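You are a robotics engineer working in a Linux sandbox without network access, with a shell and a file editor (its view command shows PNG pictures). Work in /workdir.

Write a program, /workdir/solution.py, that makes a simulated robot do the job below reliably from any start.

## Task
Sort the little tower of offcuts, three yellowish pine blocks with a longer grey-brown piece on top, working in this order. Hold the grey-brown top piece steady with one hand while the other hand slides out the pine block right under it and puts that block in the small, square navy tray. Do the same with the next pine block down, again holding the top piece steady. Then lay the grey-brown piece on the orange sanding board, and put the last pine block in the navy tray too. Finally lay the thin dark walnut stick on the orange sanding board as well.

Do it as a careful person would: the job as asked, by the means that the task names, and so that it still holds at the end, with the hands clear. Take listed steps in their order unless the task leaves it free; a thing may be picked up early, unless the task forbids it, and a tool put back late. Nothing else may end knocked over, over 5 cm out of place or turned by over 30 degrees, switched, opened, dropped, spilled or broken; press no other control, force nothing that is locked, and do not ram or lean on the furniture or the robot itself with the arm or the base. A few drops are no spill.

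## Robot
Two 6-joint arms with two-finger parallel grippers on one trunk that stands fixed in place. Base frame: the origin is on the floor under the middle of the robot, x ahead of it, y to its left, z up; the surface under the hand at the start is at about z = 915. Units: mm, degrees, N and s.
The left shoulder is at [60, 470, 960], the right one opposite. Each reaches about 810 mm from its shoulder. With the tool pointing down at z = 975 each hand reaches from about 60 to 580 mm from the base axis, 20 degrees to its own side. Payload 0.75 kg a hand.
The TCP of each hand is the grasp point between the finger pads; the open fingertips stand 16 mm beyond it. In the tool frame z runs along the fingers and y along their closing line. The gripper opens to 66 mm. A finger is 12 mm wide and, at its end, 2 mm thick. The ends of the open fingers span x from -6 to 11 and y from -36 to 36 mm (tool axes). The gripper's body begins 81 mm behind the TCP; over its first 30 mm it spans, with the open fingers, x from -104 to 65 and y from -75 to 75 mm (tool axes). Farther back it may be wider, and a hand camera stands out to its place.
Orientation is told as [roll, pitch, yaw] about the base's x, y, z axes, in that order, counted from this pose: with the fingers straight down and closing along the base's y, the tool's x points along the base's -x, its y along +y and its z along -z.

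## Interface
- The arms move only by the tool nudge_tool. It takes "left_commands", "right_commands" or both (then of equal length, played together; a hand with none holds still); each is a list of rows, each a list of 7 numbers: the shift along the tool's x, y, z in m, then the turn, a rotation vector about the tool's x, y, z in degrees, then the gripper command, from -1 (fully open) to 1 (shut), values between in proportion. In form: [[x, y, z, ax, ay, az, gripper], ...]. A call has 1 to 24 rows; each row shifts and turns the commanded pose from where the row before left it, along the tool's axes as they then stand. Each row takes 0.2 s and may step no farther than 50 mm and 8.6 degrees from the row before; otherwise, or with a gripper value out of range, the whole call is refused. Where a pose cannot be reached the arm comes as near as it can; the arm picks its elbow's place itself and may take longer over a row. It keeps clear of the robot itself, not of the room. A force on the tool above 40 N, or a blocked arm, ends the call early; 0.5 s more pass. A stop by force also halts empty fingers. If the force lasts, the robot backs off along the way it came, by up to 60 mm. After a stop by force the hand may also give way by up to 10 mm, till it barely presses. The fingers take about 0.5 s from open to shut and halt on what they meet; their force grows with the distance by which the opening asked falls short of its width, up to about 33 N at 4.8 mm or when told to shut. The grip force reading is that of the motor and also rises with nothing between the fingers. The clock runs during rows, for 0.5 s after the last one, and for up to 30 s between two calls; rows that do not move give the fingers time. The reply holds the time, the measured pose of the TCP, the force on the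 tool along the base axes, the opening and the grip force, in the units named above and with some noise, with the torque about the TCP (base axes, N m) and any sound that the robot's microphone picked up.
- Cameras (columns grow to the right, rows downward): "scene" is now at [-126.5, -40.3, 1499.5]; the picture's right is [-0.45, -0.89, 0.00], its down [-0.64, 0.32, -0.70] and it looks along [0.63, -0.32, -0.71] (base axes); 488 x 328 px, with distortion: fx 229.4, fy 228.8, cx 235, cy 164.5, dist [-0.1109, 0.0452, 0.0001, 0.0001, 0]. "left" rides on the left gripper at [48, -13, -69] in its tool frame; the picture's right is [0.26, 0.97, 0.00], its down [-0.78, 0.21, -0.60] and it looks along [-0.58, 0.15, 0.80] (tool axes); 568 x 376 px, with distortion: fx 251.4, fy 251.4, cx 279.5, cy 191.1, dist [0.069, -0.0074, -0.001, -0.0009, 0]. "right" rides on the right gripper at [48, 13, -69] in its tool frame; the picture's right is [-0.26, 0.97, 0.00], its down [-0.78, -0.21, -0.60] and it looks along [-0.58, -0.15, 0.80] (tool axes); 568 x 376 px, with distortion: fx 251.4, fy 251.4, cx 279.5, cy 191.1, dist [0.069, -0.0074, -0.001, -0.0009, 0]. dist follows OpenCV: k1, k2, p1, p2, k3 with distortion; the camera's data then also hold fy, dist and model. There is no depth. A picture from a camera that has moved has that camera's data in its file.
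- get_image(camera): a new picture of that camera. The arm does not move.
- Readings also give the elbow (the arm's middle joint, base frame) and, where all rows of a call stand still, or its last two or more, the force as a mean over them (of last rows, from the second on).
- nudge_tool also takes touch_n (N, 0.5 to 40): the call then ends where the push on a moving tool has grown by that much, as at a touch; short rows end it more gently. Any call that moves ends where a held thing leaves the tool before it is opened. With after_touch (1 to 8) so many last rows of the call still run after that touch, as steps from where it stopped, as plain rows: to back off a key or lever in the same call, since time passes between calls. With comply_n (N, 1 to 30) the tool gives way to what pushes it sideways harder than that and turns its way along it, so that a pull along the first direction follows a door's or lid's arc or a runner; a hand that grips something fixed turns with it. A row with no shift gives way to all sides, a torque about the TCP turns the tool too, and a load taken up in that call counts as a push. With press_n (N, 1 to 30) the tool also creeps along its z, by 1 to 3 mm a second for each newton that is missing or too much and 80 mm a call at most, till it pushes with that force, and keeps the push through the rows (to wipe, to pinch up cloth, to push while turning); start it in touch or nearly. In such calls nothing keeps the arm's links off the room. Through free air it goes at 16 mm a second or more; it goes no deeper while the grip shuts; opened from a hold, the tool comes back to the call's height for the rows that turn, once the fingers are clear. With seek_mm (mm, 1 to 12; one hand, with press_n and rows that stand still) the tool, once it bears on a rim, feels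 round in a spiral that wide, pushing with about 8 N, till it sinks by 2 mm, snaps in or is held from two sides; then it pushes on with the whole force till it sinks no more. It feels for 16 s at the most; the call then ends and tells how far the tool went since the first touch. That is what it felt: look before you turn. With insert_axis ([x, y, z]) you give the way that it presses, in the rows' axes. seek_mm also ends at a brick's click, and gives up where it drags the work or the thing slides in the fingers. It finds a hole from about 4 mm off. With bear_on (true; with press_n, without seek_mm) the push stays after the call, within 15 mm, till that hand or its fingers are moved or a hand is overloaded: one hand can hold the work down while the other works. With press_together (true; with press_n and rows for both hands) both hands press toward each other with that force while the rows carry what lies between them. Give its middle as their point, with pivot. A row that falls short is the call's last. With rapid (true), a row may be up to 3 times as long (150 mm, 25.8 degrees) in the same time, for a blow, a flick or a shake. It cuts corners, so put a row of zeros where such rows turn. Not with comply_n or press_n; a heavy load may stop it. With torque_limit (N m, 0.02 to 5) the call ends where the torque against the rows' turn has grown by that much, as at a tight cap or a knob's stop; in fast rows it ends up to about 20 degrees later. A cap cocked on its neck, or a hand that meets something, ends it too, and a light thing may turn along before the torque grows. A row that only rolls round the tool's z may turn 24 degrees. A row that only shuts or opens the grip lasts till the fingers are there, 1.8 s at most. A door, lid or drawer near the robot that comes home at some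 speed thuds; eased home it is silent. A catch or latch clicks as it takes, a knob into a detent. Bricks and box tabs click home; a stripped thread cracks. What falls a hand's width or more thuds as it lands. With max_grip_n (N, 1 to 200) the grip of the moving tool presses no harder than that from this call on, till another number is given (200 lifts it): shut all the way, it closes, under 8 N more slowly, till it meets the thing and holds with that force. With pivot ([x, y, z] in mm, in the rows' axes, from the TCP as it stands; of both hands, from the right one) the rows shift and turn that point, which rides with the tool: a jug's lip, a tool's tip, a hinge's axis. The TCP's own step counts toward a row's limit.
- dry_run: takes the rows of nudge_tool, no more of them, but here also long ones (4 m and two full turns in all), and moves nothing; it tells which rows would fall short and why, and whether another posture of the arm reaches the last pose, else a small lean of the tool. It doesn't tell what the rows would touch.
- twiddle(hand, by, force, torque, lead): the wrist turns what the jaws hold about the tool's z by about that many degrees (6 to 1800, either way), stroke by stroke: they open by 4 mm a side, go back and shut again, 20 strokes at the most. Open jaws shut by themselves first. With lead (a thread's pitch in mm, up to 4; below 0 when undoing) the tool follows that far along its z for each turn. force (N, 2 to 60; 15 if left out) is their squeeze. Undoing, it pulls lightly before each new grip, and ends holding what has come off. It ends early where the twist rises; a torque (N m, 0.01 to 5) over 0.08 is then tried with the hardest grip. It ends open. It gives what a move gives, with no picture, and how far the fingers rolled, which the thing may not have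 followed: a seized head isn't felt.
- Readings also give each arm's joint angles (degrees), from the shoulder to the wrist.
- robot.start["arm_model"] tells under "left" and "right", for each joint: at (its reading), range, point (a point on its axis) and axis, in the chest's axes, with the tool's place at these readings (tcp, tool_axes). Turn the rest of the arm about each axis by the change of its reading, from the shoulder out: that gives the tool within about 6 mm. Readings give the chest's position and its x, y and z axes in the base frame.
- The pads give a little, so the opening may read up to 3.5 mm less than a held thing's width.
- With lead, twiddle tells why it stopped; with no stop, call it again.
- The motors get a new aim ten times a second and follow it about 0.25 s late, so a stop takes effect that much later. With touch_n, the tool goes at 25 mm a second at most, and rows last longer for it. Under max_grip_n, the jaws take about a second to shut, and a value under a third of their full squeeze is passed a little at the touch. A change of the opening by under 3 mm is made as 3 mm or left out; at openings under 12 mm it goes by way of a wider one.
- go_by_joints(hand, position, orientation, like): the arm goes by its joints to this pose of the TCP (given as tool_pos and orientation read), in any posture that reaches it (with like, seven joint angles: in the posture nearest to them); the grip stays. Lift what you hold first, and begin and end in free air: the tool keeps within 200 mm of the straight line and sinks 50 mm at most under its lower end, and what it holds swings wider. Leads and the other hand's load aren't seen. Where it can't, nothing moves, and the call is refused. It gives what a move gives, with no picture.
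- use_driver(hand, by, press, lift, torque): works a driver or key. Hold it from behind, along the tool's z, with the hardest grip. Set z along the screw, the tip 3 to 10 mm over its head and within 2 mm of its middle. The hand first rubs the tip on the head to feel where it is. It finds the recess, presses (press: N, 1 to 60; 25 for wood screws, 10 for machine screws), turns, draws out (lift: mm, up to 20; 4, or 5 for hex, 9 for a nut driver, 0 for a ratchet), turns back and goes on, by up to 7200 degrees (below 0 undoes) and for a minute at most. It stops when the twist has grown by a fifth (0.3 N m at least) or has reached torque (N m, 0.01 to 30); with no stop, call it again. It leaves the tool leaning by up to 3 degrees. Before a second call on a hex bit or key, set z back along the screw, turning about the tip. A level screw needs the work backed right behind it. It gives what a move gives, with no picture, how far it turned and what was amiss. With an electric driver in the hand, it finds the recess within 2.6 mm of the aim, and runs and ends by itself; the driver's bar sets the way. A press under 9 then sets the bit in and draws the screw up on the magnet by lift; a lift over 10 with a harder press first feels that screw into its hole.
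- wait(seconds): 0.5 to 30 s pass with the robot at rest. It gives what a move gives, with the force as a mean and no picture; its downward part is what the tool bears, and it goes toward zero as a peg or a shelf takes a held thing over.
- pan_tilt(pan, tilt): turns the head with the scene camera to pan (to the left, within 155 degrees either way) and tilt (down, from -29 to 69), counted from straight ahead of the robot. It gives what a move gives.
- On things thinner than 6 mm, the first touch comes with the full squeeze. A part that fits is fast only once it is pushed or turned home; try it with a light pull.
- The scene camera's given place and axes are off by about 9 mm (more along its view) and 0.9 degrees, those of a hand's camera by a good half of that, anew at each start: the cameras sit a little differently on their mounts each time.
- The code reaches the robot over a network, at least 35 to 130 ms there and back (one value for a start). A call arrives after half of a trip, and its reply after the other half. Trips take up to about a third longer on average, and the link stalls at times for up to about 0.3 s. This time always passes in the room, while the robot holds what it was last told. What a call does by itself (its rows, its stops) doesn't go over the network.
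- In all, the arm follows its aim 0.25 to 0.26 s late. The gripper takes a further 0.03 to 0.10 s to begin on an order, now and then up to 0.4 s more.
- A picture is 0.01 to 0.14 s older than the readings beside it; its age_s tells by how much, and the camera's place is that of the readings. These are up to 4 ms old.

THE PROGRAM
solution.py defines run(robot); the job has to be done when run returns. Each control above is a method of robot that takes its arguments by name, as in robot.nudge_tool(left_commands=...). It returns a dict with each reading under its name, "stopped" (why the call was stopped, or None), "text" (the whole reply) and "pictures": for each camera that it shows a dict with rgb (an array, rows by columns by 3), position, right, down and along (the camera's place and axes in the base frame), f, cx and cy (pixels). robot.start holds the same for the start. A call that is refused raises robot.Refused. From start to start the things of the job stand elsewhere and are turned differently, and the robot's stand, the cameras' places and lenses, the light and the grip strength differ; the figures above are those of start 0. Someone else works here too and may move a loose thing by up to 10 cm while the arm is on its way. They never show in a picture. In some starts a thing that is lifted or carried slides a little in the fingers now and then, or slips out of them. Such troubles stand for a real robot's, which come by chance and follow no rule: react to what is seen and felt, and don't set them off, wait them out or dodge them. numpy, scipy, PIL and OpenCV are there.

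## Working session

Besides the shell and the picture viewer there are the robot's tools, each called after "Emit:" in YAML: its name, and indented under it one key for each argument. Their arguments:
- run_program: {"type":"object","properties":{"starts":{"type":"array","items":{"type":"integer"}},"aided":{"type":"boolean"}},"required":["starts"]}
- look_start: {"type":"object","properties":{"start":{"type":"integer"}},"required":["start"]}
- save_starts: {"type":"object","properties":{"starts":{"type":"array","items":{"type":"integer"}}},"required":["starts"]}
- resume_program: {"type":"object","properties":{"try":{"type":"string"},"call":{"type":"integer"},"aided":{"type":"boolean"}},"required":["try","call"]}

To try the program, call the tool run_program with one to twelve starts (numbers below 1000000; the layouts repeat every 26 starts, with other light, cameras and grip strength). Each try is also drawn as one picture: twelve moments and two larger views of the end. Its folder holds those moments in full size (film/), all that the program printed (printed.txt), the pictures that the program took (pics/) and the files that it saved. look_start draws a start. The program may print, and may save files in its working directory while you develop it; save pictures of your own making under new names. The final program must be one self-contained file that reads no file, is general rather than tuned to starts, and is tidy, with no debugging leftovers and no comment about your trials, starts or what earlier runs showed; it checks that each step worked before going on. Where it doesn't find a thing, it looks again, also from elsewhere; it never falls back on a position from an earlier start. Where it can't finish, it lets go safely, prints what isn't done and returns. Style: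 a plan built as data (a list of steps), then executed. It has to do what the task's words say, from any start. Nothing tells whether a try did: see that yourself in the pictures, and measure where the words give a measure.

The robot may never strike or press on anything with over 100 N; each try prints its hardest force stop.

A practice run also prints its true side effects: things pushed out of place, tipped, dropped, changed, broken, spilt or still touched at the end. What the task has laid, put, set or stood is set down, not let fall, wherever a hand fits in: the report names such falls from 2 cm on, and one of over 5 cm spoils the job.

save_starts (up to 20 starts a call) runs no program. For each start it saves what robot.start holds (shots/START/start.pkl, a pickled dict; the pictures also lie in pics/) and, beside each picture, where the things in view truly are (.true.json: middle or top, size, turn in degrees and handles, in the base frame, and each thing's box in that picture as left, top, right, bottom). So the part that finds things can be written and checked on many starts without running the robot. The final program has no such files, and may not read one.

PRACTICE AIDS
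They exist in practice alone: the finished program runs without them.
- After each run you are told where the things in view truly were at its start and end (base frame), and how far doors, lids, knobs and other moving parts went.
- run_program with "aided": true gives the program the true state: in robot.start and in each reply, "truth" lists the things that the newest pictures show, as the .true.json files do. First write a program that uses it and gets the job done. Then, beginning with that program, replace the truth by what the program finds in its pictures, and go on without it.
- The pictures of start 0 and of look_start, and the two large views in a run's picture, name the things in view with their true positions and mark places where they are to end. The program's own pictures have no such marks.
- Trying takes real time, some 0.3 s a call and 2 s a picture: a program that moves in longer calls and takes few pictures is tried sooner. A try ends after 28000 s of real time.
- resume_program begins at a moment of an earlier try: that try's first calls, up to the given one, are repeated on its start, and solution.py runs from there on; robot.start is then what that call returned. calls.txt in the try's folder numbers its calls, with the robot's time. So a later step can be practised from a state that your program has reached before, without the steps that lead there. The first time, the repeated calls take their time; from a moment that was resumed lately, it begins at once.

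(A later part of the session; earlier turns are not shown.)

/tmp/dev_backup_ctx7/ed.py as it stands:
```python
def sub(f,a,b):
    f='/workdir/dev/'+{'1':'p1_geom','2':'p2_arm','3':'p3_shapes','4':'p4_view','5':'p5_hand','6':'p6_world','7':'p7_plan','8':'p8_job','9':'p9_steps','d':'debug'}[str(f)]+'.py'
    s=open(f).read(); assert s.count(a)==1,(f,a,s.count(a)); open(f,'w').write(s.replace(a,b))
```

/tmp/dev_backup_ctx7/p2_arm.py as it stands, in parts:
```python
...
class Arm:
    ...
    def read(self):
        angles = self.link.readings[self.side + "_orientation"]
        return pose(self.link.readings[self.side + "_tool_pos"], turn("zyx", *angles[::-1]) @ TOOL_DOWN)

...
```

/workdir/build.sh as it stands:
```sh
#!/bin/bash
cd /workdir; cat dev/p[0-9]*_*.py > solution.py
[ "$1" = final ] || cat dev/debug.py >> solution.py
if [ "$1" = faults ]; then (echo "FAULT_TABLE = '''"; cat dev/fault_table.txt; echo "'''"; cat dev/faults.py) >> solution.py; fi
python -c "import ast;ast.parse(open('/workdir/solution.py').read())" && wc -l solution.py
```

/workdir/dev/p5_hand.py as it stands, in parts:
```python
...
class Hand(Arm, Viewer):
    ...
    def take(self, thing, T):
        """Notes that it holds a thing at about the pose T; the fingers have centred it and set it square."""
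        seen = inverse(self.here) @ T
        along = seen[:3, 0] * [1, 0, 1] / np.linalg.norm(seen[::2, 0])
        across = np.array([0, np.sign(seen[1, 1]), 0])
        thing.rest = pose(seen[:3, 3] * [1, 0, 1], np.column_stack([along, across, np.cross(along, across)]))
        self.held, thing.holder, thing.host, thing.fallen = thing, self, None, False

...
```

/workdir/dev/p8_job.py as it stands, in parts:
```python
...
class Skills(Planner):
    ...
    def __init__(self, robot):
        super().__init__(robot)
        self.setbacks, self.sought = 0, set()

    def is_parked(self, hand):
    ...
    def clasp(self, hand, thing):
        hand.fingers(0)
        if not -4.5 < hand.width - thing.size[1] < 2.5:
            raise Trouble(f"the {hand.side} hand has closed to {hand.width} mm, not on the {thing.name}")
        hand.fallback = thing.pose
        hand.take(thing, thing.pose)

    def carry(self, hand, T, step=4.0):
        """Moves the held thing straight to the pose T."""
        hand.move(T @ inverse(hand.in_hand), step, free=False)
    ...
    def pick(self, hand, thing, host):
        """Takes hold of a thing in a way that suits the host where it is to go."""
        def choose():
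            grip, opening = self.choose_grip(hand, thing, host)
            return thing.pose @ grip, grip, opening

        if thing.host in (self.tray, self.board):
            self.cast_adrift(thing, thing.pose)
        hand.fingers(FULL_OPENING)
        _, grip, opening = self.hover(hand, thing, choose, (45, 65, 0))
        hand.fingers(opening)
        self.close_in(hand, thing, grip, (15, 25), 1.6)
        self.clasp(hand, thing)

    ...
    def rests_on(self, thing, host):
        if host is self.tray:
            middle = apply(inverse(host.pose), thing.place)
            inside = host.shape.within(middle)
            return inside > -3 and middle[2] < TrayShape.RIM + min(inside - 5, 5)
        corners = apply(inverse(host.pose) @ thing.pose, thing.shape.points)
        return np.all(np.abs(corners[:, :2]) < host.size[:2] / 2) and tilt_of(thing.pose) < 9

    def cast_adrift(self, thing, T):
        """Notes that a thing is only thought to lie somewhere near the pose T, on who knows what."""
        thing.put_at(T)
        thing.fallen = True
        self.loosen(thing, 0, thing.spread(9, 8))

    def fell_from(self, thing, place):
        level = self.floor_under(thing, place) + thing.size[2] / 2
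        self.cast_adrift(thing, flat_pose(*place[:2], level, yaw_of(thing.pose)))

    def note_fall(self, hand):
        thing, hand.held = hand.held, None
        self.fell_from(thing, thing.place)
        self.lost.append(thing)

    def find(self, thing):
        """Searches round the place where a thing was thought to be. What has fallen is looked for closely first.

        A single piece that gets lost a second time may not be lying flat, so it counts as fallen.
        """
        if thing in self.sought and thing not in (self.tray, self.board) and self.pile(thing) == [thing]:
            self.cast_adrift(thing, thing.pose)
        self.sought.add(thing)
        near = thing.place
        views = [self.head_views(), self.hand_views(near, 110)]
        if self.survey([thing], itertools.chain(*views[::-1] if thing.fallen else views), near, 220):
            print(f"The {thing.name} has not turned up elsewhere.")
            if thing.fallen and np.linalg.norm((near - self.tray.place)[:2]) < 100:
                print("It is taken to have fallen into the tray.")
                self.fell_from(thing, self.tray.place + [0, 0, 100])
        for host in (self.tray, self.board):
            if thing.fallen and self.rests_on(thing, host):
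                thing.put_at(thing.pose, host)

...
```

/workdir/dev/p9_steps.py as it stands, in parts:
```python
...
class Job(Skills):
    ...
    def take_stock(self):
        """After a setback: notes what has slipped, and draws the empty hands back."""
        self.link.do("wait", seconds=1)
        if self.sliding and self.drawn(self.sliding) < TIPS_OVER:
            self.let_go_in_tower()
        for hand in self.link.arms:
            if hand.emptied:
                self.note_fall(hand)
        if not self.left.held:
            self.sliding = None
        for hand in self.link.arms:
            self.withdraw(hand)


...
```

Emit:
run_program:
  starts: [17,5,8,11,13,20]
  aided: true

```text
start 17: the program ran to its end; ended at 619 s after 371 calls; force stops 0; side effects: pine offcut was dropped, not set down; pine offcut was let fall 9 cm into its place; picture: runs/022_start17/film.png
truly, at the start (base frame, mm): grey offcut middle [420.0, 100.0, 966.0], turned -90.0 degrees; pine offcut middle [420.0, 100.0, 951.0], turned -90.0 degrees; pine offcut middle [420.0, 100.0, 934.0], turned -90.0 degrees; orange sanding board middle [655.0, -100.0, 924.0], turned 74.0 degrees; pine offcut middle [420.0, 100.0, 921.0], turned -90.0 degrees; short walnut trim middle [426.0, -15.0, 920.0], turned 20.0 degrees; small navy tray middle [599.0, 170.0, 942.0], turned 90.0 degrees; thin side template middle [460.0, 442.0, 919.0], turned -94.0 degrees
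truly, at the end (base frame, mm): grey offcut middle [638.0, -92.0, 939.0], turned -164.0 degrees; pine offcut middle [599.0, 166.0, 928.0], turned -45.0 degrees; small navy tray top [599.0, 170.0, 918.0], turned 90.0 degrees; pine offcut middle [598.0, 166.0, 944.0], turned -26.0 degrees; orange sanding board middle [655.0, -100.0, 924.0], turned 74.0 degrees; pine offcut middle [606.0, 212.0, 939.0], turned -3.0 degrees; short walnut trim middle [686.0, -135.0, 938.0], turned 17.0 degrees; thin side template middle [460.0, 442.0, 919.0], turned -94.0 degrees
truly, parts that move: drill chuck turns from 0 (shut) to 360 (open) degrees: 0 at the start, 0 to 0 on the way, 0 at the end; nailer safety nose slides from 0 (shut) to 6 (open) mm: -0 at the start, -0 to -0 on the way, -0 at the end; pack three release button slides from 0 (shut) to 4 (open) mm: -0 at the start, -0 to -0 on the way, -0 at the end; pack two release button slides from 0 (shut) to 4 (open) mm: -0 at the start, -0 to -0 on the way, -0 at the end; nailer trigger slides from 0 (shut) to 7 (open) mm: -0 at the start, -0 to -0 on the way, -0 at the end; drill trigger slides from 0 (shut) to 8 (open) mm: -0 at the start, -0 to -0 on the way, -0 at the end
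Setback: the bottom pine block has slipped from the left hand.
The bottom pine block has not turned up elsewhere.
It is taken to have fallen into the tray.
Setback: the walnut stick has slipped from the right hand.
The job is done.

start 5: the program ran to its end; ended at 1189 s after 476 calls; force stops 0; side effects: none; picture: runs/022_start5/film.png
truly, at the start (base frame, mm): grey offcut middle [420.0, 0.0, 966.0], turned -90.0 degrees; pine offcut middle [420.0, 0.0, 951.0], turned -90.0 degrees; small navy tray top [664.0, 67.0, 918.0], turned -153.0 degrees; pine offcut middle [420.0, 0.0, 934.0], turned -90.0 degrees; orange sanding board middle [582.0, -161.0, 924.0], turned 15.0 degrees; pine offcut middle [420.0, 0.0, 921.0], turned -90.0 degrees; short walnut trim middle [425.0, -346.0, 920.0], turned 166.0 degrees; drill chuck middle [472.0, 592.0, 1100.0], turned to 0.0 degrees (shut 0.0, open 360.0); router bit middle [399.0, 732.0, 1152.0], turned to 0.0 degrees (shut 0.0, open 360.0); router switch middle [347.0, 732.0, 1023.0], slid to 0.0 (shut 0.0, open 12.0); trim router middle [400.0, 726.0, 1071.0], turned -78.0 degrees; thin side template middle [460.0, 342.0, 919.0], turned -94.0 degrees; cordless drill middle [551.0, 634.0, 1048.0], turned 28.0 degrees; pack two release button middle [513.0, 614.0, 948.0], slid to -0.0 (shut 0.0, open 4.0); battery pack middle [400.0, 726.0, 940.0], turned -78.0 degrees; battery pack middle [560.0, 639.0, 940.0], turned 28.0 degrees
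truly, at the end (base frame, mm): grey offcut middle [570.0, -158.0, 939.0], turned -105.0 degrees; pine offcut middle [656.0, 54.0, 928.0], turned -40.0 degrees; pine offcut middle [651.0, 61.0, 944.0], turned -32.0 degrees; orange sanding board middle [582.0, -161.0, 924.0], turned 15.0 degrees; pine offcut middle [651.0, 61.0, 958.0], turned -41.0 degrees; short walnut trim middle [620.0, -184.0, 938.0], turned -105.0 degrees; thin side template middle [460.0, 342.0, 919.0], turned -94.0 degrees; drill trigger middle [533.0, 624.0, 1055.0], slid to -0.0 (shut 0.0, open 8.0); trim router middle [400.0, 726.0, 1071.0], turned -78.0 degrees; pack two release button middle [513.0, 614.0, 948.0], slid to -0.0 (shut 0.0, open 4.0); cordless drill middle [551.0, 634.0, 1048.0], turned 28.0 degrees; battery pack middle [400.0, 726.0, 940.0], turned -78.0 degrees
truly, parts that move: drill chuck turns from 0 (shut) to 360 (open) degrees: 0 at the start, 0 to 0 on the way, 0 at the end; router bit turns from 0 (shut) to 360 (open) degrees: 0 at the start, 0 to 0 on the way, 0 at the end; router switch slides from 0 (shut) to 12 (open) mm: 0 at the start, 0 to 0 on the way, 0 at the end; pack two release button slides from 0 (shut) to 4 (open) mm: -0 at the start, -0 to -0 on the way, -0 at the end; drill trigger slides from 0 (shut) to 8 (open) mm: -0 at the start, -0 to -0 on the way, -0 at the end; pack three release button slides from 0 (shut) to 4 (open) mm: -0 at the start, -0 to -0 on the way, -0 at the end; nailer safety nose slides from 0 (shut) to 6 (open) mm: -0 at the start, -0 to -0 on the way, -0 at the end; nailer trigger slides from 0 (shut) to 7 (open) mm: -0 at the start, -0 to -0 on the way, -0 at the end
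Setback: the top pine block has slipped from the left hand.
Setback: the left camera does not show the top pine block where it should be.
Setback: the top pine block has moved.
Setback: the top pine block has moved.
Setback: the left hand has closed to 0.0 mm, not on the top pine block.
Setback: the left hand has closed to 0.0 mm, not on the top pine block.
Setback: the left camera does not show the top pine block where it should be.
The job is done.

start 8: the program ran to its end; ended at 640 s after 334 calls; force stops 0; side effects: pine offcut was dropped, not set down; grey offcut was let fall 2 cm into its place; pine offcut was let fall 7 cm into its place; picture: runs/022_start8/film.png
truly, at the start (base frame, mm): grey offcut middle [420.0, 0.0, 966.0], turned -90.0 degrees; pine offcut middle [420.0, 0.0, 951.0], turned -90.0 degrees; small navy tray top [582.0, 37.0, 918.0], turned -1.0 degrees; pine offcut middle [420.0, 0.0, 934.0], turned -90.0 degrees; orange sanding board middle [694.0, -203.0, 924.0], turned 81.0 degrees; pine offcut middle [420.0, 0.0, 921.0], turned -90.0 degrees; short walnut trim middle [333.0, -225.0, 920.0], turned -81.0 degrees; small navy tray middle [582.0, 37.0, 942.0], turned -1.0 degrees; thin side template middle [460.0, 342.0, 919.0], turned -94.0 degrees
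truly, at the end (base frame, mm): grey offcut middle [677.0, -190.0, 939.0], turned -159.0 degrees; pine offcut middle [578.0, 37.0, 928.0], turned -38.0 degrees; small navy tray top [582.0, 37.0, 918.0], turned -1.0 degrees; pine offcut middle [566.0, 3.0, 938.0], turned -2.0 degrees; orange sanding board middle [694.0, -203.0, 924.0], turned 81.0 degrees; pine offcut middle [579.0, 37.0, 954.0], turned -43.0 degrees; short walnut trim middle [707.0, -238.0, 938.0], turned -173.0 degrees; thin side template middle [460.0, 342.0, 919.0], turned -94.0 degrees; drill trigger middle [533.0, 624.0, 1055.0], slid to -0.0 (shut 0.0, open 8.0); pack two release button middle [513.0, 614.0, 948.0], slid to -0.0 (shut 0.0, open 4.0); cordless drill middle [551.0, 634.0, 1048.0], turned 28.0 degrees
truly, parts that move: drill chuck turns from 0 (shut) to 360 (open) degrees: 0 at the start, 0 to 0 on the way, 0 at the end; drill trigger slides from 0 (shut) to 8 (open) mm: -0 at the start, -0 to -0 on the way, -0 at the end; pack two release button slides from 0 (shut) to 4 (open) mm: -0 at the start, -0 to -0 on the way, -0 at the end; nailer safety nose slides from 0 (shut) to 6 (open) mm: -0 at the start, -0 to -0 on the way, -0 at the end; pack three release button slides from 0 (shut) to 4 (open) mm: -0 at the start, -0 to -0 on the way, -0 at the end; nailer trigger slides from 0 (shut) to 7 (open) mm: -0 at the start, -0 to -0 on the way, -0 at the end; router bit turns from 0 (shut) to 360 (open) degrees: 0 at the start, 0 to 0 on the way, 0 at the end; router switch slides from 0 (shut) to 12 (open) mm: 0 at the start, 0 to 0 on the way, 0 at the end
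Setback: the middle pine block has slipped from the left hand.
The middle pine block has not turned up elsewhere.
It is taken to have fallen into the tray.
Setback: the grey-brown piece has slipped from the right hand.
The job is done.

start 11: the program ran to its end; ended at 603 s after 351 calls; force stops 0; side effects: none; picture: runs/022_start11/film.png
truly, at the start (base frame, mm): grey offcut middle [370.0, -50.0, 966.0], turned -90.0 degrees; pine offcut middle [370.0, -50.0, 951.0], turned -90.0 degrees; small navy tray top [532.0, 20.0, 918.0], turned -102.0 degrees; pine offcut middle [370.0, -50.0, 934.0], turned -90.0 degrees; orange sanding board middle [601.0, -202.0, 924.0], turned -72.0 degrees; pine offcut middle [370.0, -50.0, 921.0], turned -90.0 degrees; short walnut trim middle [374.0, -148.0, 920.0], turned -173.0 degrees; drill chuck middle [422.0, 542.0, 1100.0], turned to 0.0 degrees (shut 0.0, open 360.0); router bit middle [349.0, 682.0, 1152.0], turned to 0.0 degrees (shut 0.0, open 360.0); trim router middle [350.0, 676.0, 1071.0], turned -78.0 degrees; router switch middle [297.0, 682.0, 1023.0], slid to 0.0 (shut 0.0, open 12.0); cordless drill middle [501.0, 584.0, 1048.0], turned 28.0 degrees; pack two release button middle [463.0, 564.0, 948.0], slid to -0.0 (shut 0.0, open 4.0); battery pack middle [350.0, 676.0, 940.0], turned -78.0 degrees; thin side template middle [410.0, 292.0, 919.0], turned -94.0 degrees; battery pack middle [510.0, 589.0, 940.0], turned 28.0 degrees
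truly, at the end (base frame, mm): grey offcut middle [594.0, -174.0, 939.0], turned -167.0 degrees; pine offcut middle [532.0, 17.0, 928.0], turned -13.0 degrees; small navy tray top [532.0, 20.0, 918.0], turned -102.0 degrees; pine offcut middle [532.0, 17.0, 944.0], turned -43.0 degrees; orange sanding board middle [601.0, -202.0, 924.0], turned -72.0 degrees; pine offcut middle [532.0, 15.0, 958.0], turned -43.0 degrees; short walnut trim middle [621.0, -238.0, 938.0], turned -153.0 degrees; drill chuck middle [422.0, 542.0, 1100.0], turned to 0.0 degrees (shut 0.0, open 360.0); trim router middle [350.0, 676.0, 1071.0], turned -78.0 degrees; thin side template middle [410.0, 292.0, 919.0], turned -94.0 degrees; cordless drill middle [501.0, 584.0, 1048.0], turned 28.0 degrees; pack two release button middle [463.0, 564.0, 948.0], slid to -0.0 (shut 0.0, open 4.0); battery pack middle [350.0, 676.0, 940.0], turned -78.0 degrees; battery pack middle [510.0, 589.0, 940.0], turned 28.0 degrees; brad nailer middle [659.0, 490.0, 1072.0], turned 115.0 degrees; nailer trigger middle [660.0, 488.0, 1081.0], slid to -0.0 (shut 0.0, open 7.0)
truly, parts that move: drill chuck turns from 0 (shut) to 360 (open) degrees: 0 at the start, 0 to 0 on the way, 0 at the end; router bit turns from 0 (shut) to 360 (open) degrees: 0 at the start, 0 to 0 on the way, 0 at the end; router switch slides from 0 (shut) to 12 (open) mm: 0 at the start, 0 to 0 on the way, 0 at the end; pack two release button slides from 0 (shut) to 4 (open) mm: -0 at the start, -0 to -0 on the way, -0 at the end; nailer safety nose slides from 0 (shut) to 6 (open) mm: -0 at the start, -0 to -0 on the way, -0 at the end; pack three release button slides from 0 (shut) to 4 (open) mm: -0 at the start, -0 to -0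 on the way, -0 at the end; nailer trigger slides from 0 (shut) to 7 (open) mm: -0 at the start, -0 to -0 on the way, -0 at the end; drill trigger slides from 0 (shut) to 8 (open) mm: -0 at the start, -0 to -0 on the way, -0 at the end
Setback: the bottom pine block has slipped from the left hand.
The job is done.

start 13: the program ran to its end; ended at 613 s after 378 calls; force stops 0; side effects: none; picture: runs/022_start13/film.png
truly, at the start (base frame, mm): grey offcut middle [370.0, 0.0, 966.0], turned -90.0 degrees; pine offcut middle [370.0, 0.0, 951.0], turned -90.0 degrees; small navy tray top [542.0, 53.0, 918.0], turned 167.0 degrees; pine offcut middle [370.0, 0.0, 934.0], turned -90.0 degrees; orange sanding board middle [617.0, -154.0, 924.0], turned 106.0 degrees; pine offcut middle [370.0, 0.0, 921.0], turned -90.0 degrees; short walnut trim middle [353.0, -126.0, 920.0], turned 82.0 degrees; small navy tray middle [542.0, 53.0, 942.0], turned 167.0 degrees; thin side template middle [410.0, 342.0, 919.0], turned -94.0 degrees
truly, at the end (base frame, mm): grey offcut middle [605.0, -129.0, 939.0], turned -151.0 degrees; pine offcut middle [546.0, 51.0, 928.0], turned -11.0 degrees; small navy tray top [542.0, 53.0, 918.0], turned 167.0 degrees; pine offcut middle [547.0, 50.0, 944.0], turned -23.0 degrees; orange sanding board middle [617.0, -154.0, 924.0], turned 107.0 degrees; pine offcut middle [547.0, 50.0, 958.0], turned -35.0 degrees; short walnut trim middle [626.0, -197.0, 939.0], turned 29.0 degrees; thin side template middle [410.0, 342.0, 919.0], turned -94.0 degrees; cordless drill middle [501.0, 634.0, 1048.0], turned 28.0 degrees; pack two release button middle [463.0, 614.0, 948.0], slid to -0.0 (shut 0.0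, open 4.0); battery pack middle [510.0, 639.0, 940.0], turned 28.0 degrees
truly, parts that move: drill chuck turns from 0 (shut) to 360 (open) degrees: 0 at the start, 0 to 0 on the way, 0 at the end; router bit turns from 0 (shut) to 360 (open) degrees: 0 at the start, 0 to 0 on the way, 0 at the end; drill trigger slides from 0 (shut) to 8 (open) mm: -0 at the start, -0 to -0 on the way, -0 at the end; router switch slides from 0 (shut) to 12 (open) mm: 0 at the start, 0 to 0 on the way, 0 at the end; pack two release button slides from 0 (shut) to 4 (open) mm: -0 at the start, -0 to -0 on the way, -0 at the end; nailer safety nose slides from 0 (shut) to 6 (open) mm: -0 at the start, -0 to -0 on the way, -0 at the end; pack three release button slides from 0 (shut) to 4 (open) mm: -0 at the start, -0 to -0 on the way, -0 at the end; nailer trigger slides from 0 (shut) to 7 (open) mm: -0 at the start, -0 to -0 on the way, -0 at the end
Setback: the left camera does not show the navy tray where it should be.
Setback: the walnut stick has slipped from the right hand.
Setback: the walnut stick has moved.
The job is done.

start 20: the program ran to its end; ended at 616 s after 348 calls; force stops 0; side effects: none; picture: runs/022_start20/film.png
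truly, at the start (base frame, mm): grey offcut middle [370.0, 50.0, 966.0], turned -90.0 degrees; pine offcut middle [370.0, 50.0, 951.0], turned -90.0 degrees; pine offcut middle [370.0, 50.0, 934.0], turned -90.0 degrees; orange sanding board middle [535.0, -155.0, 924.0], turned 141.0 degrees; pine offcut middle [370.0, 50.0, 921.0], turned -90.0 degrees; short walnut trim middle [287.0, -200.0, 920.0], turned 90.0 degrees; small navy tray middle [619.0, 84.0, 942.0], turned -101.0 degrees; thin side template middle [410.0, 392.0, 919.0], turned -94.0 degrees; timber block middle [690.0, -400.0, 1065.0], turned -90.0 degrees
truly, at the end (base frame, mm): grey offcut middle [513.0, -138.0, 939.0], turned -132.0 degrees; pine offcut middle [622.0, 81.0, 928.0], turned 170.0 degrees; pine offcut middle [622.0, 81.0, 944.0], turned -17.0 degrees; orange sanding board middle [535.0, -155.0, 924.0], turned 141.0 degrees; pine offcut middle [621.0, 82.0, 958.0], turned -35.0 degrees; short walnut trim middle [569.0, -181.0, 938.0], turned 48.0 degrees; thin side template middle [411.0, 399.0, 919.0], turned -93.0 degrees; cordless drill middle [501.0, 684.0, 1048.0], turned 28.0 degrees; pack two release button middle [463.0, 664.0, 948.0], slid to -0.0 (shut 0.0, open 4.0)
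truly, parts that move: pack two release button slides from 0 (shut) to 4 (open) mm: -0 at the start, -0 to -0 on the way, -0 at the end; nailer safety nose slides from 0 (shut) to 6 (open) mm: -0 at the start, -0 to -0 on the way, -0 at the end; drill chuck turns from 0 (shut) to 360 (open) degrees: 0 at the start, 0 to 0 on the way, 0 at the end; drill trigger slides from 0 (shut) to 8 (open) mm: -0 at the start, -0 to -0 on the way, -0 at the end; pack three release button slides from 0 (shut) to 4 (open) mm: -0 at the start, -0 to -0 on the way, -0 at the end; nailer trigger slides from 0 (shut) to 7 (open) mm: -0 at the start, -0 to -0 on the way, -0 at the end
Setback: the top pine block has slipped from the left hand.
The job is done.
```

```bash
cd /workdir; grep -v '^\S* \S*    held' runs/022_start5/log.txt | cut -c1-200 | awk '/FAKE SLIP/{p=1} p' | grep -v 'survey\|== p\|take_stock' | head -62
```

```text
[102 225s] #### FAKE SLIP ['slip', 'top', 'lay:lef:nav', 0] [ 650.2  133.  1009.9]
[104 228s] TROUBLE in lay left navy tray : the top pine block has slipped from the left hand
[105 230s] == note_fall left
[105 230s] == find top pine block
[109 235s]   spot left top pine block False   ['0.83/0.69', '0.94/0.50', '0.83/0.56', '0.82/0.53']
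[113 246s]   spot left top pine block False   ['0.21/0.16', '0.19/0.14']
[117 253s]   spot left top pine block False   ['0.83/0.71', '0.75/0.40', '0.58/0.49', '0.42/0.67']
[121 262s]   spot left top pine block False   ['0.83/0.49', '0.85/0.46', '0.83/0.44', '0.80/0.42']
[124 272s]   spot scene top pine block True [663.5 155.3 933.4] -7 ['0.95/0.77', '0.95/0.76', '0.95/0.75', '0.94/0.75']
[124 272s]   find top pine block [663.5 155.3 933.4] tilt 3 host None fallen True size [100.  18.  30.]
[125 279s]   choose_grip left top pine block navy tray open 31 [657.8 157.2 957.4] h-6.8 d43.9 r-2.9
[128 300s]  look l top pine block FAILED n7 q0.90 s1.06 top0.90/24 corr 0.0 0.0 | err top[ 24.5  14.3 -28.6] y28.3
[128 300s] TROUBLE in pick left top pine block navy tray : the left camera does not show the top pine block where it should be
[129 303s] == find top pine block
[133 308s]   spot left top pine block False   ['0.94/0.44', '0.50/0.59', '0.52/0.56', '0.66/0.31']
[137 317s]   spot left top pine block False   ['0.78/0.36', '0.30/0.22', '0.22/0.30', '0.25/0.21']
[141 324s]   spot left top pine block False   ['0.72/0.70', '0.78/0.63', '0.73/0.66', '0.72/0.64']
[145 332s]   spot left top pine block False   ['0.82/0.39', '0.78/0.41', '0.84/0.32', '0.64/0.38']
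[148 341s]   spot scene top pine block True [671.  155.8 930.4] -7 ['0.95/0.73', '0.94/0.73', '0.90/0.75', '0.85/0.72']
[148 341s]   find top pine block [671.  155.8 930.4] tilt 3 host None fallen True size [100.  18.  30.]
[149 345s]   choose_grip left top pine block navy tray open 31 [665.6 156.7 935.5] h-6.9 d44.1 r-2.8
[153 362s]  look l top pine block  n2 q0.80 s0.78 top0.80/61 corr 0.1 0.0 | err top[ 35.8  15.6 -33.5] y27.4
[153 362s]   choose_grip left top pine block navy tray open 31 [669.2 157.5 933.5] h-7.7 d43.1 r-1.1
[158 378s]  look l top pine block  n6 q0.80 s0.73 top0.80/170 corr 0.2 0.0 | err top[-11.   10.1   0.9] y2.7
[158 378s] TROUBLE in close_in left top pine block    : the top pine block has moved
[162 388s]   choose_grip left top pine block navy tray open 66 [624.2 170.8 949.2] h-35.3 d46.8 r-0.2
[166 421s]  look l top pine block  n7 q0.54 s0.63 top0.54/71 corr 1.1 0.3 | err top[-10.4   9.6   1.2] y1.8
[166 421s]   choose_grip left top pine block navy tray open 66 [624.7 170.3 949.5] h-36.2 d46.5 r0.2
[171 448s]  look l top pine block  n6 q0.75 s0.77 top0.75/124 corr 0.6 0.1 | err top[-19.7  14.4  15.7] y0.8
[171 448s] TROUBLE in close_in left top pine block    : the top pine block has moved
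[175 456s]   choose_grip left top pine block navy tray open 66 [615.1 176.  963.9] h-37.2 d44.8 r-0.9
[179 484s]  look l top pine block  n6 q0.76 s0.65 top0.76/84 corr 0.2 0.1 | err top[-42.8  34.7  22. ] y-0.0
[179 484s]   choose_grip left top pine block navy tray open 66 [593.  199.  969.7] h-38.3 d42.1 r-7.0
[182 516s]  look l top pine block  n7 q0.65 s0.68 top0.65/73 corr 1.1 0.2 | err top[-33.2  28.   22.1] y0.9
[182 516s]   choose_grip left top pine block navy tray open 66 [606.  191.9 970.2] h-36.1 d48.8 r-11.3
[186 548s]  look l top pine block  n7 q0.65 s0.71 top0.65/119 corr 0.5 0.1 | err top[-28.3  23.1  27.1] y0.2
[190 553s]  look l top pine block  n7 q0.72 s0.67 top0.72/126 corr 10.4 1.2 | err top[-25.5  21.4  25.1] y0.1
[193 558s]  look l top pine block  n7 q0.74 s0.78 top0.74/142 corr 0.2 0.1 | err top[-24.6  20.3  23.3] y0.2
[196 562s]  look l top pine block  n5 q0.72 s0.73 top0.72/138 corr 1.7 0.4 | err top[-24.8  20.2  22.7] y0.4
[204 573s]  look l top pine block  n6 q0.68 s0.74 top0.68/138 corr 0.2 0.1 | err top[-21.7  17.8  19.7] y0.1
[204 573s]   close_in left top pine block    off [-3.8  1.3  2.9] [ 1.1 -0.   0.5]
[205 576s] TROUBLE in clasp left top pine block : the left hand has closed to 0.0 mm, not on the top pine block
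[209 584s]   choose_grip left top pine block navy tray open 66 [612.7 179.8 967.8] h-37.9 d43.6 r-0.8
[213 616s]  look l top pine block  n7 q0.60 s0.70 top0.60/46 corr 2.1 1.0 | err top[-21.6  17.4  18.9] y0.3
[213 616s]   choose_grip left top pine block navy tray open 66 [612.8 179.4 966.9] h-37.7 d43.5 r-0.9
[217 649s]  look l top pine block  n6 q0.76 s0.80 top0.76/117 corr 1.0 0.1 | err top[-25.   20.   26.9] y0.6
[221 654s]  look l top pine block  n5 q0.73 s0.77 top0.73/134 corr 0.3 0.0 | err top[-23.5  18.6  22.2] y1.2
[224 658s]  look l top pine block  n6 q0.53 s0.58 top0.53/140 corr 0.7 0.1 | err top[-22.8  17.8  21.7] y1.3
[229 665s]  look l top pine block  n6 q0.69 s0.74 top0.69/139 corr 0.1 0.0 | err top[-19.2  15.5  19.9] y0.1
[235 674s]  look l top pine block  n5 q0.69 s0.74 top0.69/144 corr 0.6 0.1 | err top[-19.9  16.2  19.9] y0.4
[235 674s]   close_in left top pine block    off [ 1.6 -1.5  0. ] [-1.  -0.3 -0.7]
[236 677s] TROUBLE in clasp left top pine block : the left hand has closed to 0.0 mm, not on the top pine block
[240 684s]   choose_grip left top pine block navy tray open 66 [614.4 178.3 967.9] h-37.7 d43.2 r-0.9
[244 717s]  look l top pine block FAILED n5 q0.56 s0.54 top0.56/61 corr 0.3 0.0 | err top[-19.9  16.2  19.9] y0.4
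[244 717s] TROUBLE in pick left top pine block navy tray : the left camera does not show the top pine block where it should be
[245 720s] == find top pine block
[249 724s]   spot left top pine block True [645.6 161.2 923. ] -38 ['0.87/0.64', '0.88/0.62', '0.82/0.63', '0.81/0.64']
[249 724s]   find top pine block [645.6 161.2 923. ] tilt 3 host None fallen True size [100.  30.  18.]
[250 729s]   choose_grip left top pine block navy tray open 66 [640.8 165.4 940.8] h-37.7 d41.9 r-1.4
[253 763s]  look l top pine block  n1 q0.97 s1.04 top0.97/74 corr 1.6 0.2 | err top[0.9 5.9 6.7] y0.4
[253 763s]   choose_grip left top pine block navy tray open 66 [635.  167.7 948.6] h-37.6 d42.7 r-0.2
[257 798s]  look l top pine block  n1 q0.93 s0.97 top0.93/94 corr 0.7 0.2 | err top[0.1 7.5 6.9] y0.7
```

```bash
cd /workdir; cat > /tmp/e3.py <<'EOF'
exec(open('/workdir/dev/ed.py').read())
sub(8,'''        self.setbacks, self.sought = 0, set()
''','''        self.setbacks, self.sought, self.dropped = 0, set(), set()
''')
sub(8,'''        self.fell_from(thing, thing.place)
        self.lost.append(thing)

    def find''','''        self.fell_from(thing, thing.place)
        self.dropped.add(thing)

    def find''')
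sub(8,'''        A single piece that gets lost a second time may not be lying flat, so it counts as fallen.
''','''        A single piece that gets lost a second time may not be lying flat, so it counts as fallen.
        What has dropped on the board does not count as laid there; what has dropped into the tray is left in it.
''')
sub(8,'''        for host in (self.tray, self.board):
            if thing.fallen and self.rests_on(thing, host):
''','''        for host in (self.tray,) if thing in self.dropped else (self.tray, self.board):
            if thing.fallen and self.rests_on(thing, host):
''')
sub(8,'''        hand.take(thing, thing.pose)

''','''        hand.take(thing, thing.pose)
        self.dropped.discard(thing)

''')
sub(8,'''        self.cast_adrift(thing, thing.pose)
        self.lost.append(thing)
        raise''','''        self.cast_adrift(thing, thing.pose)
        raise''')
sub(9,'''        """After a setback: notes what has slipped, and draws the empty hands back."""''',
'''        """After a setback: notes what has slipped or has to be found anew, and draws the empty hands back."""''')
sub(9,'''        if not self.left.held:
            self.sliding = None
''','''        if not self.left.held:
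            self.sliding = None
        self.lost.update(thing for thing in self.things if thing.fallen and not thing.host)
''')
EOF
grep -n "lost" dev/p*.py dev/debug.py dev/faults.py
```

```text
dev/p6_world.py:31:        self.lost = []
dev/p6_world.py:240:            self.lost.append(thing.host or thing)
dev/p7_plan.py:112:            self.lost += [host, thing.host or thing]
dev/p8_job.py:150:        self.lost.append(thing)
dev/p8_job.py:186:        self.lost.append(thing)
dev/p8_job.py:191:        A single piece that gets lost a second time may not be lying flat, so it counts as fallen.
dev/p9_steps.py:214:    while job.lost:
dev/p9_steps.py:215:        job.find(job.lost[-1])
dev/p9_steps.py:216:        job.lost.pop()
```

```bash
cd /workdir; sed -i 's/self.lost.update(thing for thing in self.things if thing.fallen and not thing.host)/self.lost += [t for t in self.things if t.fallen and not t.host and t not in self.lost]/' /tmp/e3.py; python /tmp/e3.py
cat > dev/fault_table.txt <<'EOF'
FAULTS = {
 5: [('slip','top','lay:lef:nav',4), ('slip','grey','lay:rig:san',4)],
 8: [('slip','stick','lay:rig:san',5), ('slip','grey','lay:rig:san',5)],
 21: [('slip','grey','steady:top',14), ('slip','middle','slide_out:mid set_down:lef',1)],
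 24: [('slip','top','put:top:nav lay:lef:nav',1), ('move','board','lay:rig:san',1,50,-80,35)],
}
EOF
./build.sh faults
```

```text
2096 solution.py
```

Emit:
run_program:
  starts: [5,8,21,24]
  aided: true

```text
start 5: the program ran to its end; ended at 1034 s after 312 calls; force stops 0; side effects: none; picture: runs/023_start5/film.png
truly, at the start (base frame, mm): grey offcut middle [420.0, 0.0, 966.0], turned -90.0 degrees; pine offcut middle [420.0, 0.0, 951.0], turned -90.0 degrees; small navy tray top [664.0, 67.0, 918.0], turned -153.0 degrees; pine offcut middle [420.0, 0.0, 934.0], turned -90.0 degrees; orange sanding board middle [582.0, -161.0, 924.0], turned 15.0 degrees; pine offcut middle [420.0, 0.0, 921.0], turned -90.0 degrees; short walnut trim middle [425.0, -346.0, 920.0], turned 166.0 degrees; drill chuck middle [472.0, 592.0, 1100.0], turned to 0.0 degrees (shut 0.0, open 360.0); router bit middle [399.0, 732.0, 1152.0], turned to 0.0 degrees (shut 0.0, open 360.0); router switch middle [347.0, 732.0, 1023.0], slid to 0.0 (shut 0.0, open 12.0); trim router middle [400.0, 726.0, 1071.0], turned -78.0 degrees; thin side template middle [460.0, 342.0, 919.0], turned -94.0 degrees; cordless drill middle [551.0, 634.0, 1048.0], turned 28.0 degrees; pack two release button middle [513.0, 614.0, 948.0], slid to -0.0 (shut 0.0, open 4.0); battery pack middle [400.0, 726.0, 940.0], turned -78.0 degrees; battery pack middle [560.0, 639.0, 940.0], turned 28.0 degrees
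truly, at the end (base frame, mm): grey offcut middle [420.0, -5.0, 948.0], turned -90.0 degrees; pine offcut middle [626.0, 135.0, 924.0], turned -60.0 degrees; small navy tray top [680.0, 42.0, 918.0], turned -151.0 degrees; pine offcut middle [421.0, 1.0, 934.0], turned -90.0 degrees; orange sanding board middle [582.0, -161.0, 924.0], turned 15.0 degrees; pine offcut middle [420.0, 0.0, 921.0], turned -90.0 degrees; short walnut trim middle [425.0, -346.0, 920.0], turned 166.0 degrees; drill chuck middle [472.0, 592.0, 1100.0], turned to 0.0 degrees (shut 0.0, open 360.0); thin side template middle [460.0, 342.0, 919.0], turned -94.0 degrees; drill trigger middle [533.0, 624.0, 1055.0], slid to -0.0 (shut 0.0, open 8.0); trim router middle [400.0, 726.0, 1071.0], turned -78.0 degrees; pack two release button middle [513.0, 614.0, 948.0], slid to -0.0 (shut 0.0, open 4.0); cordless drill middle [551.0, 634.0, 1048.0], turned 28.0 degrees; battery pack middle [400.0, 726.0, 940.0], turned -78.0 degrees
truly, parts that move: drill chuck turns from 0 (shut) to 360 (open) degrees: 0 at the start, 0 to 0 on the way, 0 at the end; router bit turns from 0 (shut) to 360 (open) degrees: 0 at the start, 0 to 0 on the way, 0 at the end; router switch slides from 0 (shut) to 12 (open) mm: 0 at the start, 0 to 0 on the way, 0 at the end; pack two release button slides from 0 (shut) to 4 (open) mm: -0 at the start, -0 to -0 on the way, -0 at the end; drill trigger slides from 0 (shut) to 8 (open) mm: -0 at the start, -0 to -0 on the way, -0 at the end; nailer safety nose slides from 0 (shut) to 6 (open) mm: -0 at the start, -0 to -0 on the way, -0 at the end; pack three release button slides from 0 (shut) to 4 (open) mm: -0 at the start, -0 to -0 on the way, -0 at the end
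Setback: the top pine block has slipped from the left hand.
Setback: the left camera does not show the top pine block where it should be.
Setback: the left camera does not show the top pine block where it should be.
Setback: the top pine block has to be gripped anew to go on the navy tray.
Setback: no grip takes the top pine block to the navy tray.
Setback: no grip takes the top pine block to the navy tray.
Setback: no grip takes the top pine block to the navy tray.
Setback: no grip takes the top pine block to the navy tray.
Setback: no grip takes the top pine block to the navy tray.
Setback: no grip takes the top pine block to the navy tray.
Setback: no grip takes the top pine block to the navy tray.
Setback: no grip takes the top pine block to the navy tray.
Setback: no grip takes the top pine block to the navy tray.
Setback: no grip takes the top pine block to the navy tray.
Setback: no grip takes the top pine block to the navy tray.
Not done: put the top pine block in the tray; ease the middle pine block forward; slide the middle pine block out; put the middle pine block in the tray; lay the grey-brown piece on the board; put the bottom pine block in the tray; lay the walnut stick on the board

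start 8: the program ran to its end; ended at 767 s after 411 calls; force stops 0; side effects: none; picture: runs/023_start8/film.png
truly, at the start (base frame, mm): grey offcut middle [420.0, 0.0, 966.0], turned -90.0 degrees; pine offcut middle [420.0, 0.0, 951.0], turned -90.0 degrees; small navy tray top [582.0, 37.0, 918.0], turned -1.0 degrees; pine offcut middle [420.0, 0.0, 934.0], turned -90.0 degrees; orange sanding board middle [694.0, -203.0, 924.0], turned 81.0 degrees; pine offcut middle [420.0, 0.0, 921.0], turned -90.0 degrees; short walnut trim middle [333.0, -225.0, 920.0], turned -81.0 degrees; small navy tray middle [582.0, 37.0, 942.0], turned -1.0 degrees; thin side template middle [460.0, 342.0, 919.0], turned -94.0 degrees
truly, at the end (base frame, mm): grey offcut middle [672.0, -196.0, 939.0], turned -156.0 degrees; pine offcut middle [583.0, 36.0, 928.0], turned -3.0 degrees; pine offcut middle [584.0, 31.0, 944.0], turned -15.0 degrees; orange sanding board middle [694.0, -203.0, 924.0], turned 81.0 degrees; pine offcut middle [584.0, 31.0, 958.0], turned -33.0 degrees; short walnut trim middle [719.0, -241.0, 938.0], turned -172.0 degrees; thin side template middle [460.0, 342.0, 919.0], turned -94.0 degrees; drill trigger middle [533.0, 624.0, 1055.0], slid to -0.0 (shut 0.0, open 8.0); pack two release button middle [513.0, 614.0, 948.0], slid to -0.0 (shut 0.0, open 4.0); cordless drill middle [551.0, 634.0, 1048.0], turned 28.0 degrees
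truly, parts that move: drill chuck turns from 0 (shut) to 360 (open) degrees: 0 at the start, 0 to 0 on the way, 0 at the end; drill trigger slides from 0 (shut) to 8 (open) mm: -0 at the start, -0 to -0 on the way, -0 at the end; pack two release button slides from 0 (shut) to 4 (open) mm: -0 at the start, -0 to -0 on the way, -0 at the end; nailer safety nose slides from 0 (shut) to 6 (open) mm: -0 at the start, -0 to -0 on the way, -0 at the end; pack three release button slides from 0 (shut) to 4 (open) mm: -0 at the start, -0 to -0 on the way, -0 at the end; nailer trigger slides from 0 (shut) to 7 (open) mm: -0 at the start, -0 to -0 on the way, -0 at the end; router bit turns from 0 (shut) to 360 (open) degrees: 0 at the start, 0 to 0 on the way, 0 at the end; router switch slides from 0 (shut) to 12 (open) mm: 0 at the start, 0 to 0 on the way, 0 at the end
Setback: the grey-brown piece has slipped from the right hand.
Setback: the walnut stick has slipped from the right hand.
The walnut stick has not turned up elsewhere.
The job is done.

start 21: the program ran to its end; ended at 558 s after 304 calls; force stops 0; side effects: none; picture: runs/023_start21/film.png
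truly, at the start (base frame, mm): grey offcut middle [370.0, -50.0, 966.0], turned -90.0 degrees; pine offcut middle [370.0, -50.0, 951.0], turned -90.0 degrees; pine offcut middle [370.0, -50.0, 934.0], turned -90.0 degrees; orange sanding board middle [576.0, -206.0, 924.0], turned -170.0 degrees; pine offcut middle [370.0, -50.0, 921.0], turned -90.0 degrees; short walnut trim middle [334.0, -384.0, 920.0], turned -168.0 degrees; drill chuck middle [422.0, 542.0, 1100.0], turned to 0.0 degrees (shut 0.0, open 360.0); trim router middle [350.0, 676.0, 1071.0], turned -78.0 degrees; router switch middle [297.0, 682.0, 1023.0], slid to 0.0 (shut 0.0, open 12.0); cordless drill middle [501.0, 584.0, 1048.0], turned 28.0 degrees; pack two release button middle [463.0, 564.0, 948.0], slid to -0.0 (shut 0.0, open 4.0); battery pack middle [350.0, 676.0, 940.0], turned -78.0 degrees; thin side template middle [410.0, 292.0, 919.0], turned -94.0 degrees; battery pack middle [510.0, 589.0, 940.0], turned 28.0 degrees; brad nailer middle [659.0, 490.0, 1072.0], turned 115.0 degrees; nailer trigger middle [660.0, 488.0, 1081.0], slid to -0.0 (shut 0.0, open 7.0)
truly, at the end (base frame, mm): grey offcut middle [549.0, -206.0, 939.0], turned -93.0 degrees; pine offcut middle [593.0, 25.0, 928.0], turned -16.0 degrees; pine offcut middle [593.0, 25.0, 944.0], turned -28.0 degrees; orange sanding board middle [576.0, -206.0, 924.0], turned -170.0 degrees; pine offcut middle [592.0, 24.0, 958.0], turned -40.0 degrees; short walnut trim middle [613.0, -233.0, 938.0], turned -108.0 degrees; drill chuck middle [422.0, 542.0, 1100.0], turned to 0.0 degrees (shut 0.0, open 360.0); thin side template middle [410.0, 292.0, 919.0], turned -94.0 degrees; cordless drill middle [501.0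, 584.0, 1048.0], turned 28.0 degrees; pack two release button middle [463.0, 564.0, 948.0], slid to -0.0 (shut 0.0, open 4.0); battery pack middle [350.0, 676.0, 940.0], turned -78.0 degrees; battery pack middle [510.0, 589.0, 940.0], turned 28.0 degrees; brad nailer middle [659.0, 490.0, 1072.0], turned 115.0 degrees; nailer trigger middle [660.0, 488.0, 1081.0], slid to -0.0 (shut 0.0, open 7.0)
truly, parts that move: drill chuck turns from 0 (shut) to 360 (open) degrees: 0 at the start, 0 to 0 on the way, 0 at the end; router switch slides from 0 (shut) to 12 (open) mm: 0 at the start, 0 to 0 on the way, 0 at the end; pack two release button slides from 0 (shut) to 4 (open) mm: -0 at the start, -0 to -0 on the way, -0 at the end; nailer trigger slides from 0 (shut) to 7 (open) mm: -0 at the start, -0 to -0 on the way, -0 at the end; drill trigger slides from 0 (shut) to 8 (open) mm: -0 at the start, -0 to -0 on the way, -0 at the end; nailer safety nose slides from 0 (shut) to 6 (open) mm: -0 at the start, -0 to -0 on the way, -0 at the end; pack three release button slides from 0 (shut) to 4 (open) mm: -0 at the start, -0 to -0 on the way, -0 at the end
The job is done.

start 24: the program ran to its end; ended at 641 s after 314 calls; force stops 0; side effects: none; picture: runs/023_start24/film.png
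truly, at the start (base frame, mm): grey offcut middle [370.0, -50.0, 966.0], turned -90.0 degrees; pine offcut middle [370.0, -50.0, 951.0], turned -90.0 degrees; small navy tray top [595.0, 31.0, 918.0], turned -165.0 degrees; pine offcut middle [370.0, -50.0, 934.0], turned -90.0 degrees; orange sanding board middle [580.0, -217.0, 924.0], turned 65.0 degrees; pine offcut middle [370.0, -50.0, 921.0], turned -90.0 degrees; short walnut trim middle [361.0, -243.0, 920.0], turned -55.0 degrees; drill chuck middle [422.0, 542.0, 1100.0], turned to 0.0 degrees (shut 0.0, open 360.0); trim router middle [350.0, 676.0, 1071.0], turned -78.0 degrees; router switch middle [297.0, 682.0, 1023.0], slid to 0.0 (shut 0.0, open 12.0); cordless drill middle [501.0, 584.0, 1048.0], turned 28.0 degrees; pack two release button middle [463.0, 564.0, 948.0], slid to -0.0 (shut 0.0, open 4.0); battery pack middle [350.0, 676.0, 940.0], turned -78.0 degrees; thin side template middle [410.0, 292.0, 919.0], turned -94.0 degrees; battery pack middle [510.0, 589.0, 940.0], turned 28.0 degrees; brad nailer middle [659.0, 489.0, 1072.0], turned 115.0 degrees
truly, at the end (base frame, mm): grey offcut middle [589.0, -190.0, 939.0], turned 161.0 degrees; small navy tray top [595.0, 31.0, 918.0], turned -165.0 degrees; pine offcut middle [596.0, 32.0, 944.0], turned -57.0 degrees; orange sanding board middle [580.0, -217.0, 924.0], turned 65.0 degrees; pine offcut middle [596.0, 30.0, 958.0], turned -45.0 degrees; short walnut trim middle [568.0, -257.0, 938.0], turned -19.0 degrees; thin side template middle [410.0, 292.0, 919.0], turned -94.0 degrees; trim router middle [350.0, 676.0, 1071.0], turned -78.0 degrees; cordless drill middle [501.0, 584.0, 1048.0], turned 28.0 degrees; pack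 two release button middle [463.0, 564.0, 948.0], slid to -0.0 (shut 0.0, open 4.0); battery pack middle [350.0, 676.0, 940.0], turned -78.0 degrees; battery pack middle [510.0, 589.0, 940.0], turned 28.0 degrees; brad nailer middle [659.0, 489.0, 1072.0], turned 115.0 degrees
truly, parts that move: drill chuck turns from 0 (shut) to 360 (open) degrees: 0 at the start, 0 to 0 on the way, 0 at the end; router switch slides from 0 (shut) to 12 (open) mm: 0 at the start, 0 to 0 on the way, 0 at the end; pack two release button slides from 0 (shut) to 4 (open) mm: -0 at the start, -0 to -0 on the way, -0 at the end; drill trigger slides from 0 (shut) to 8 (open) mm: -0 at the start, -0 to -0 on the way, -0 at the end; nailer trigger slides from 0 (shut) to 7 (open) mm: -0 at the start, -0 to -0 on the way, -0 at the end
Setback: the top pine block has slipped from the left hand.
The job is done.
```

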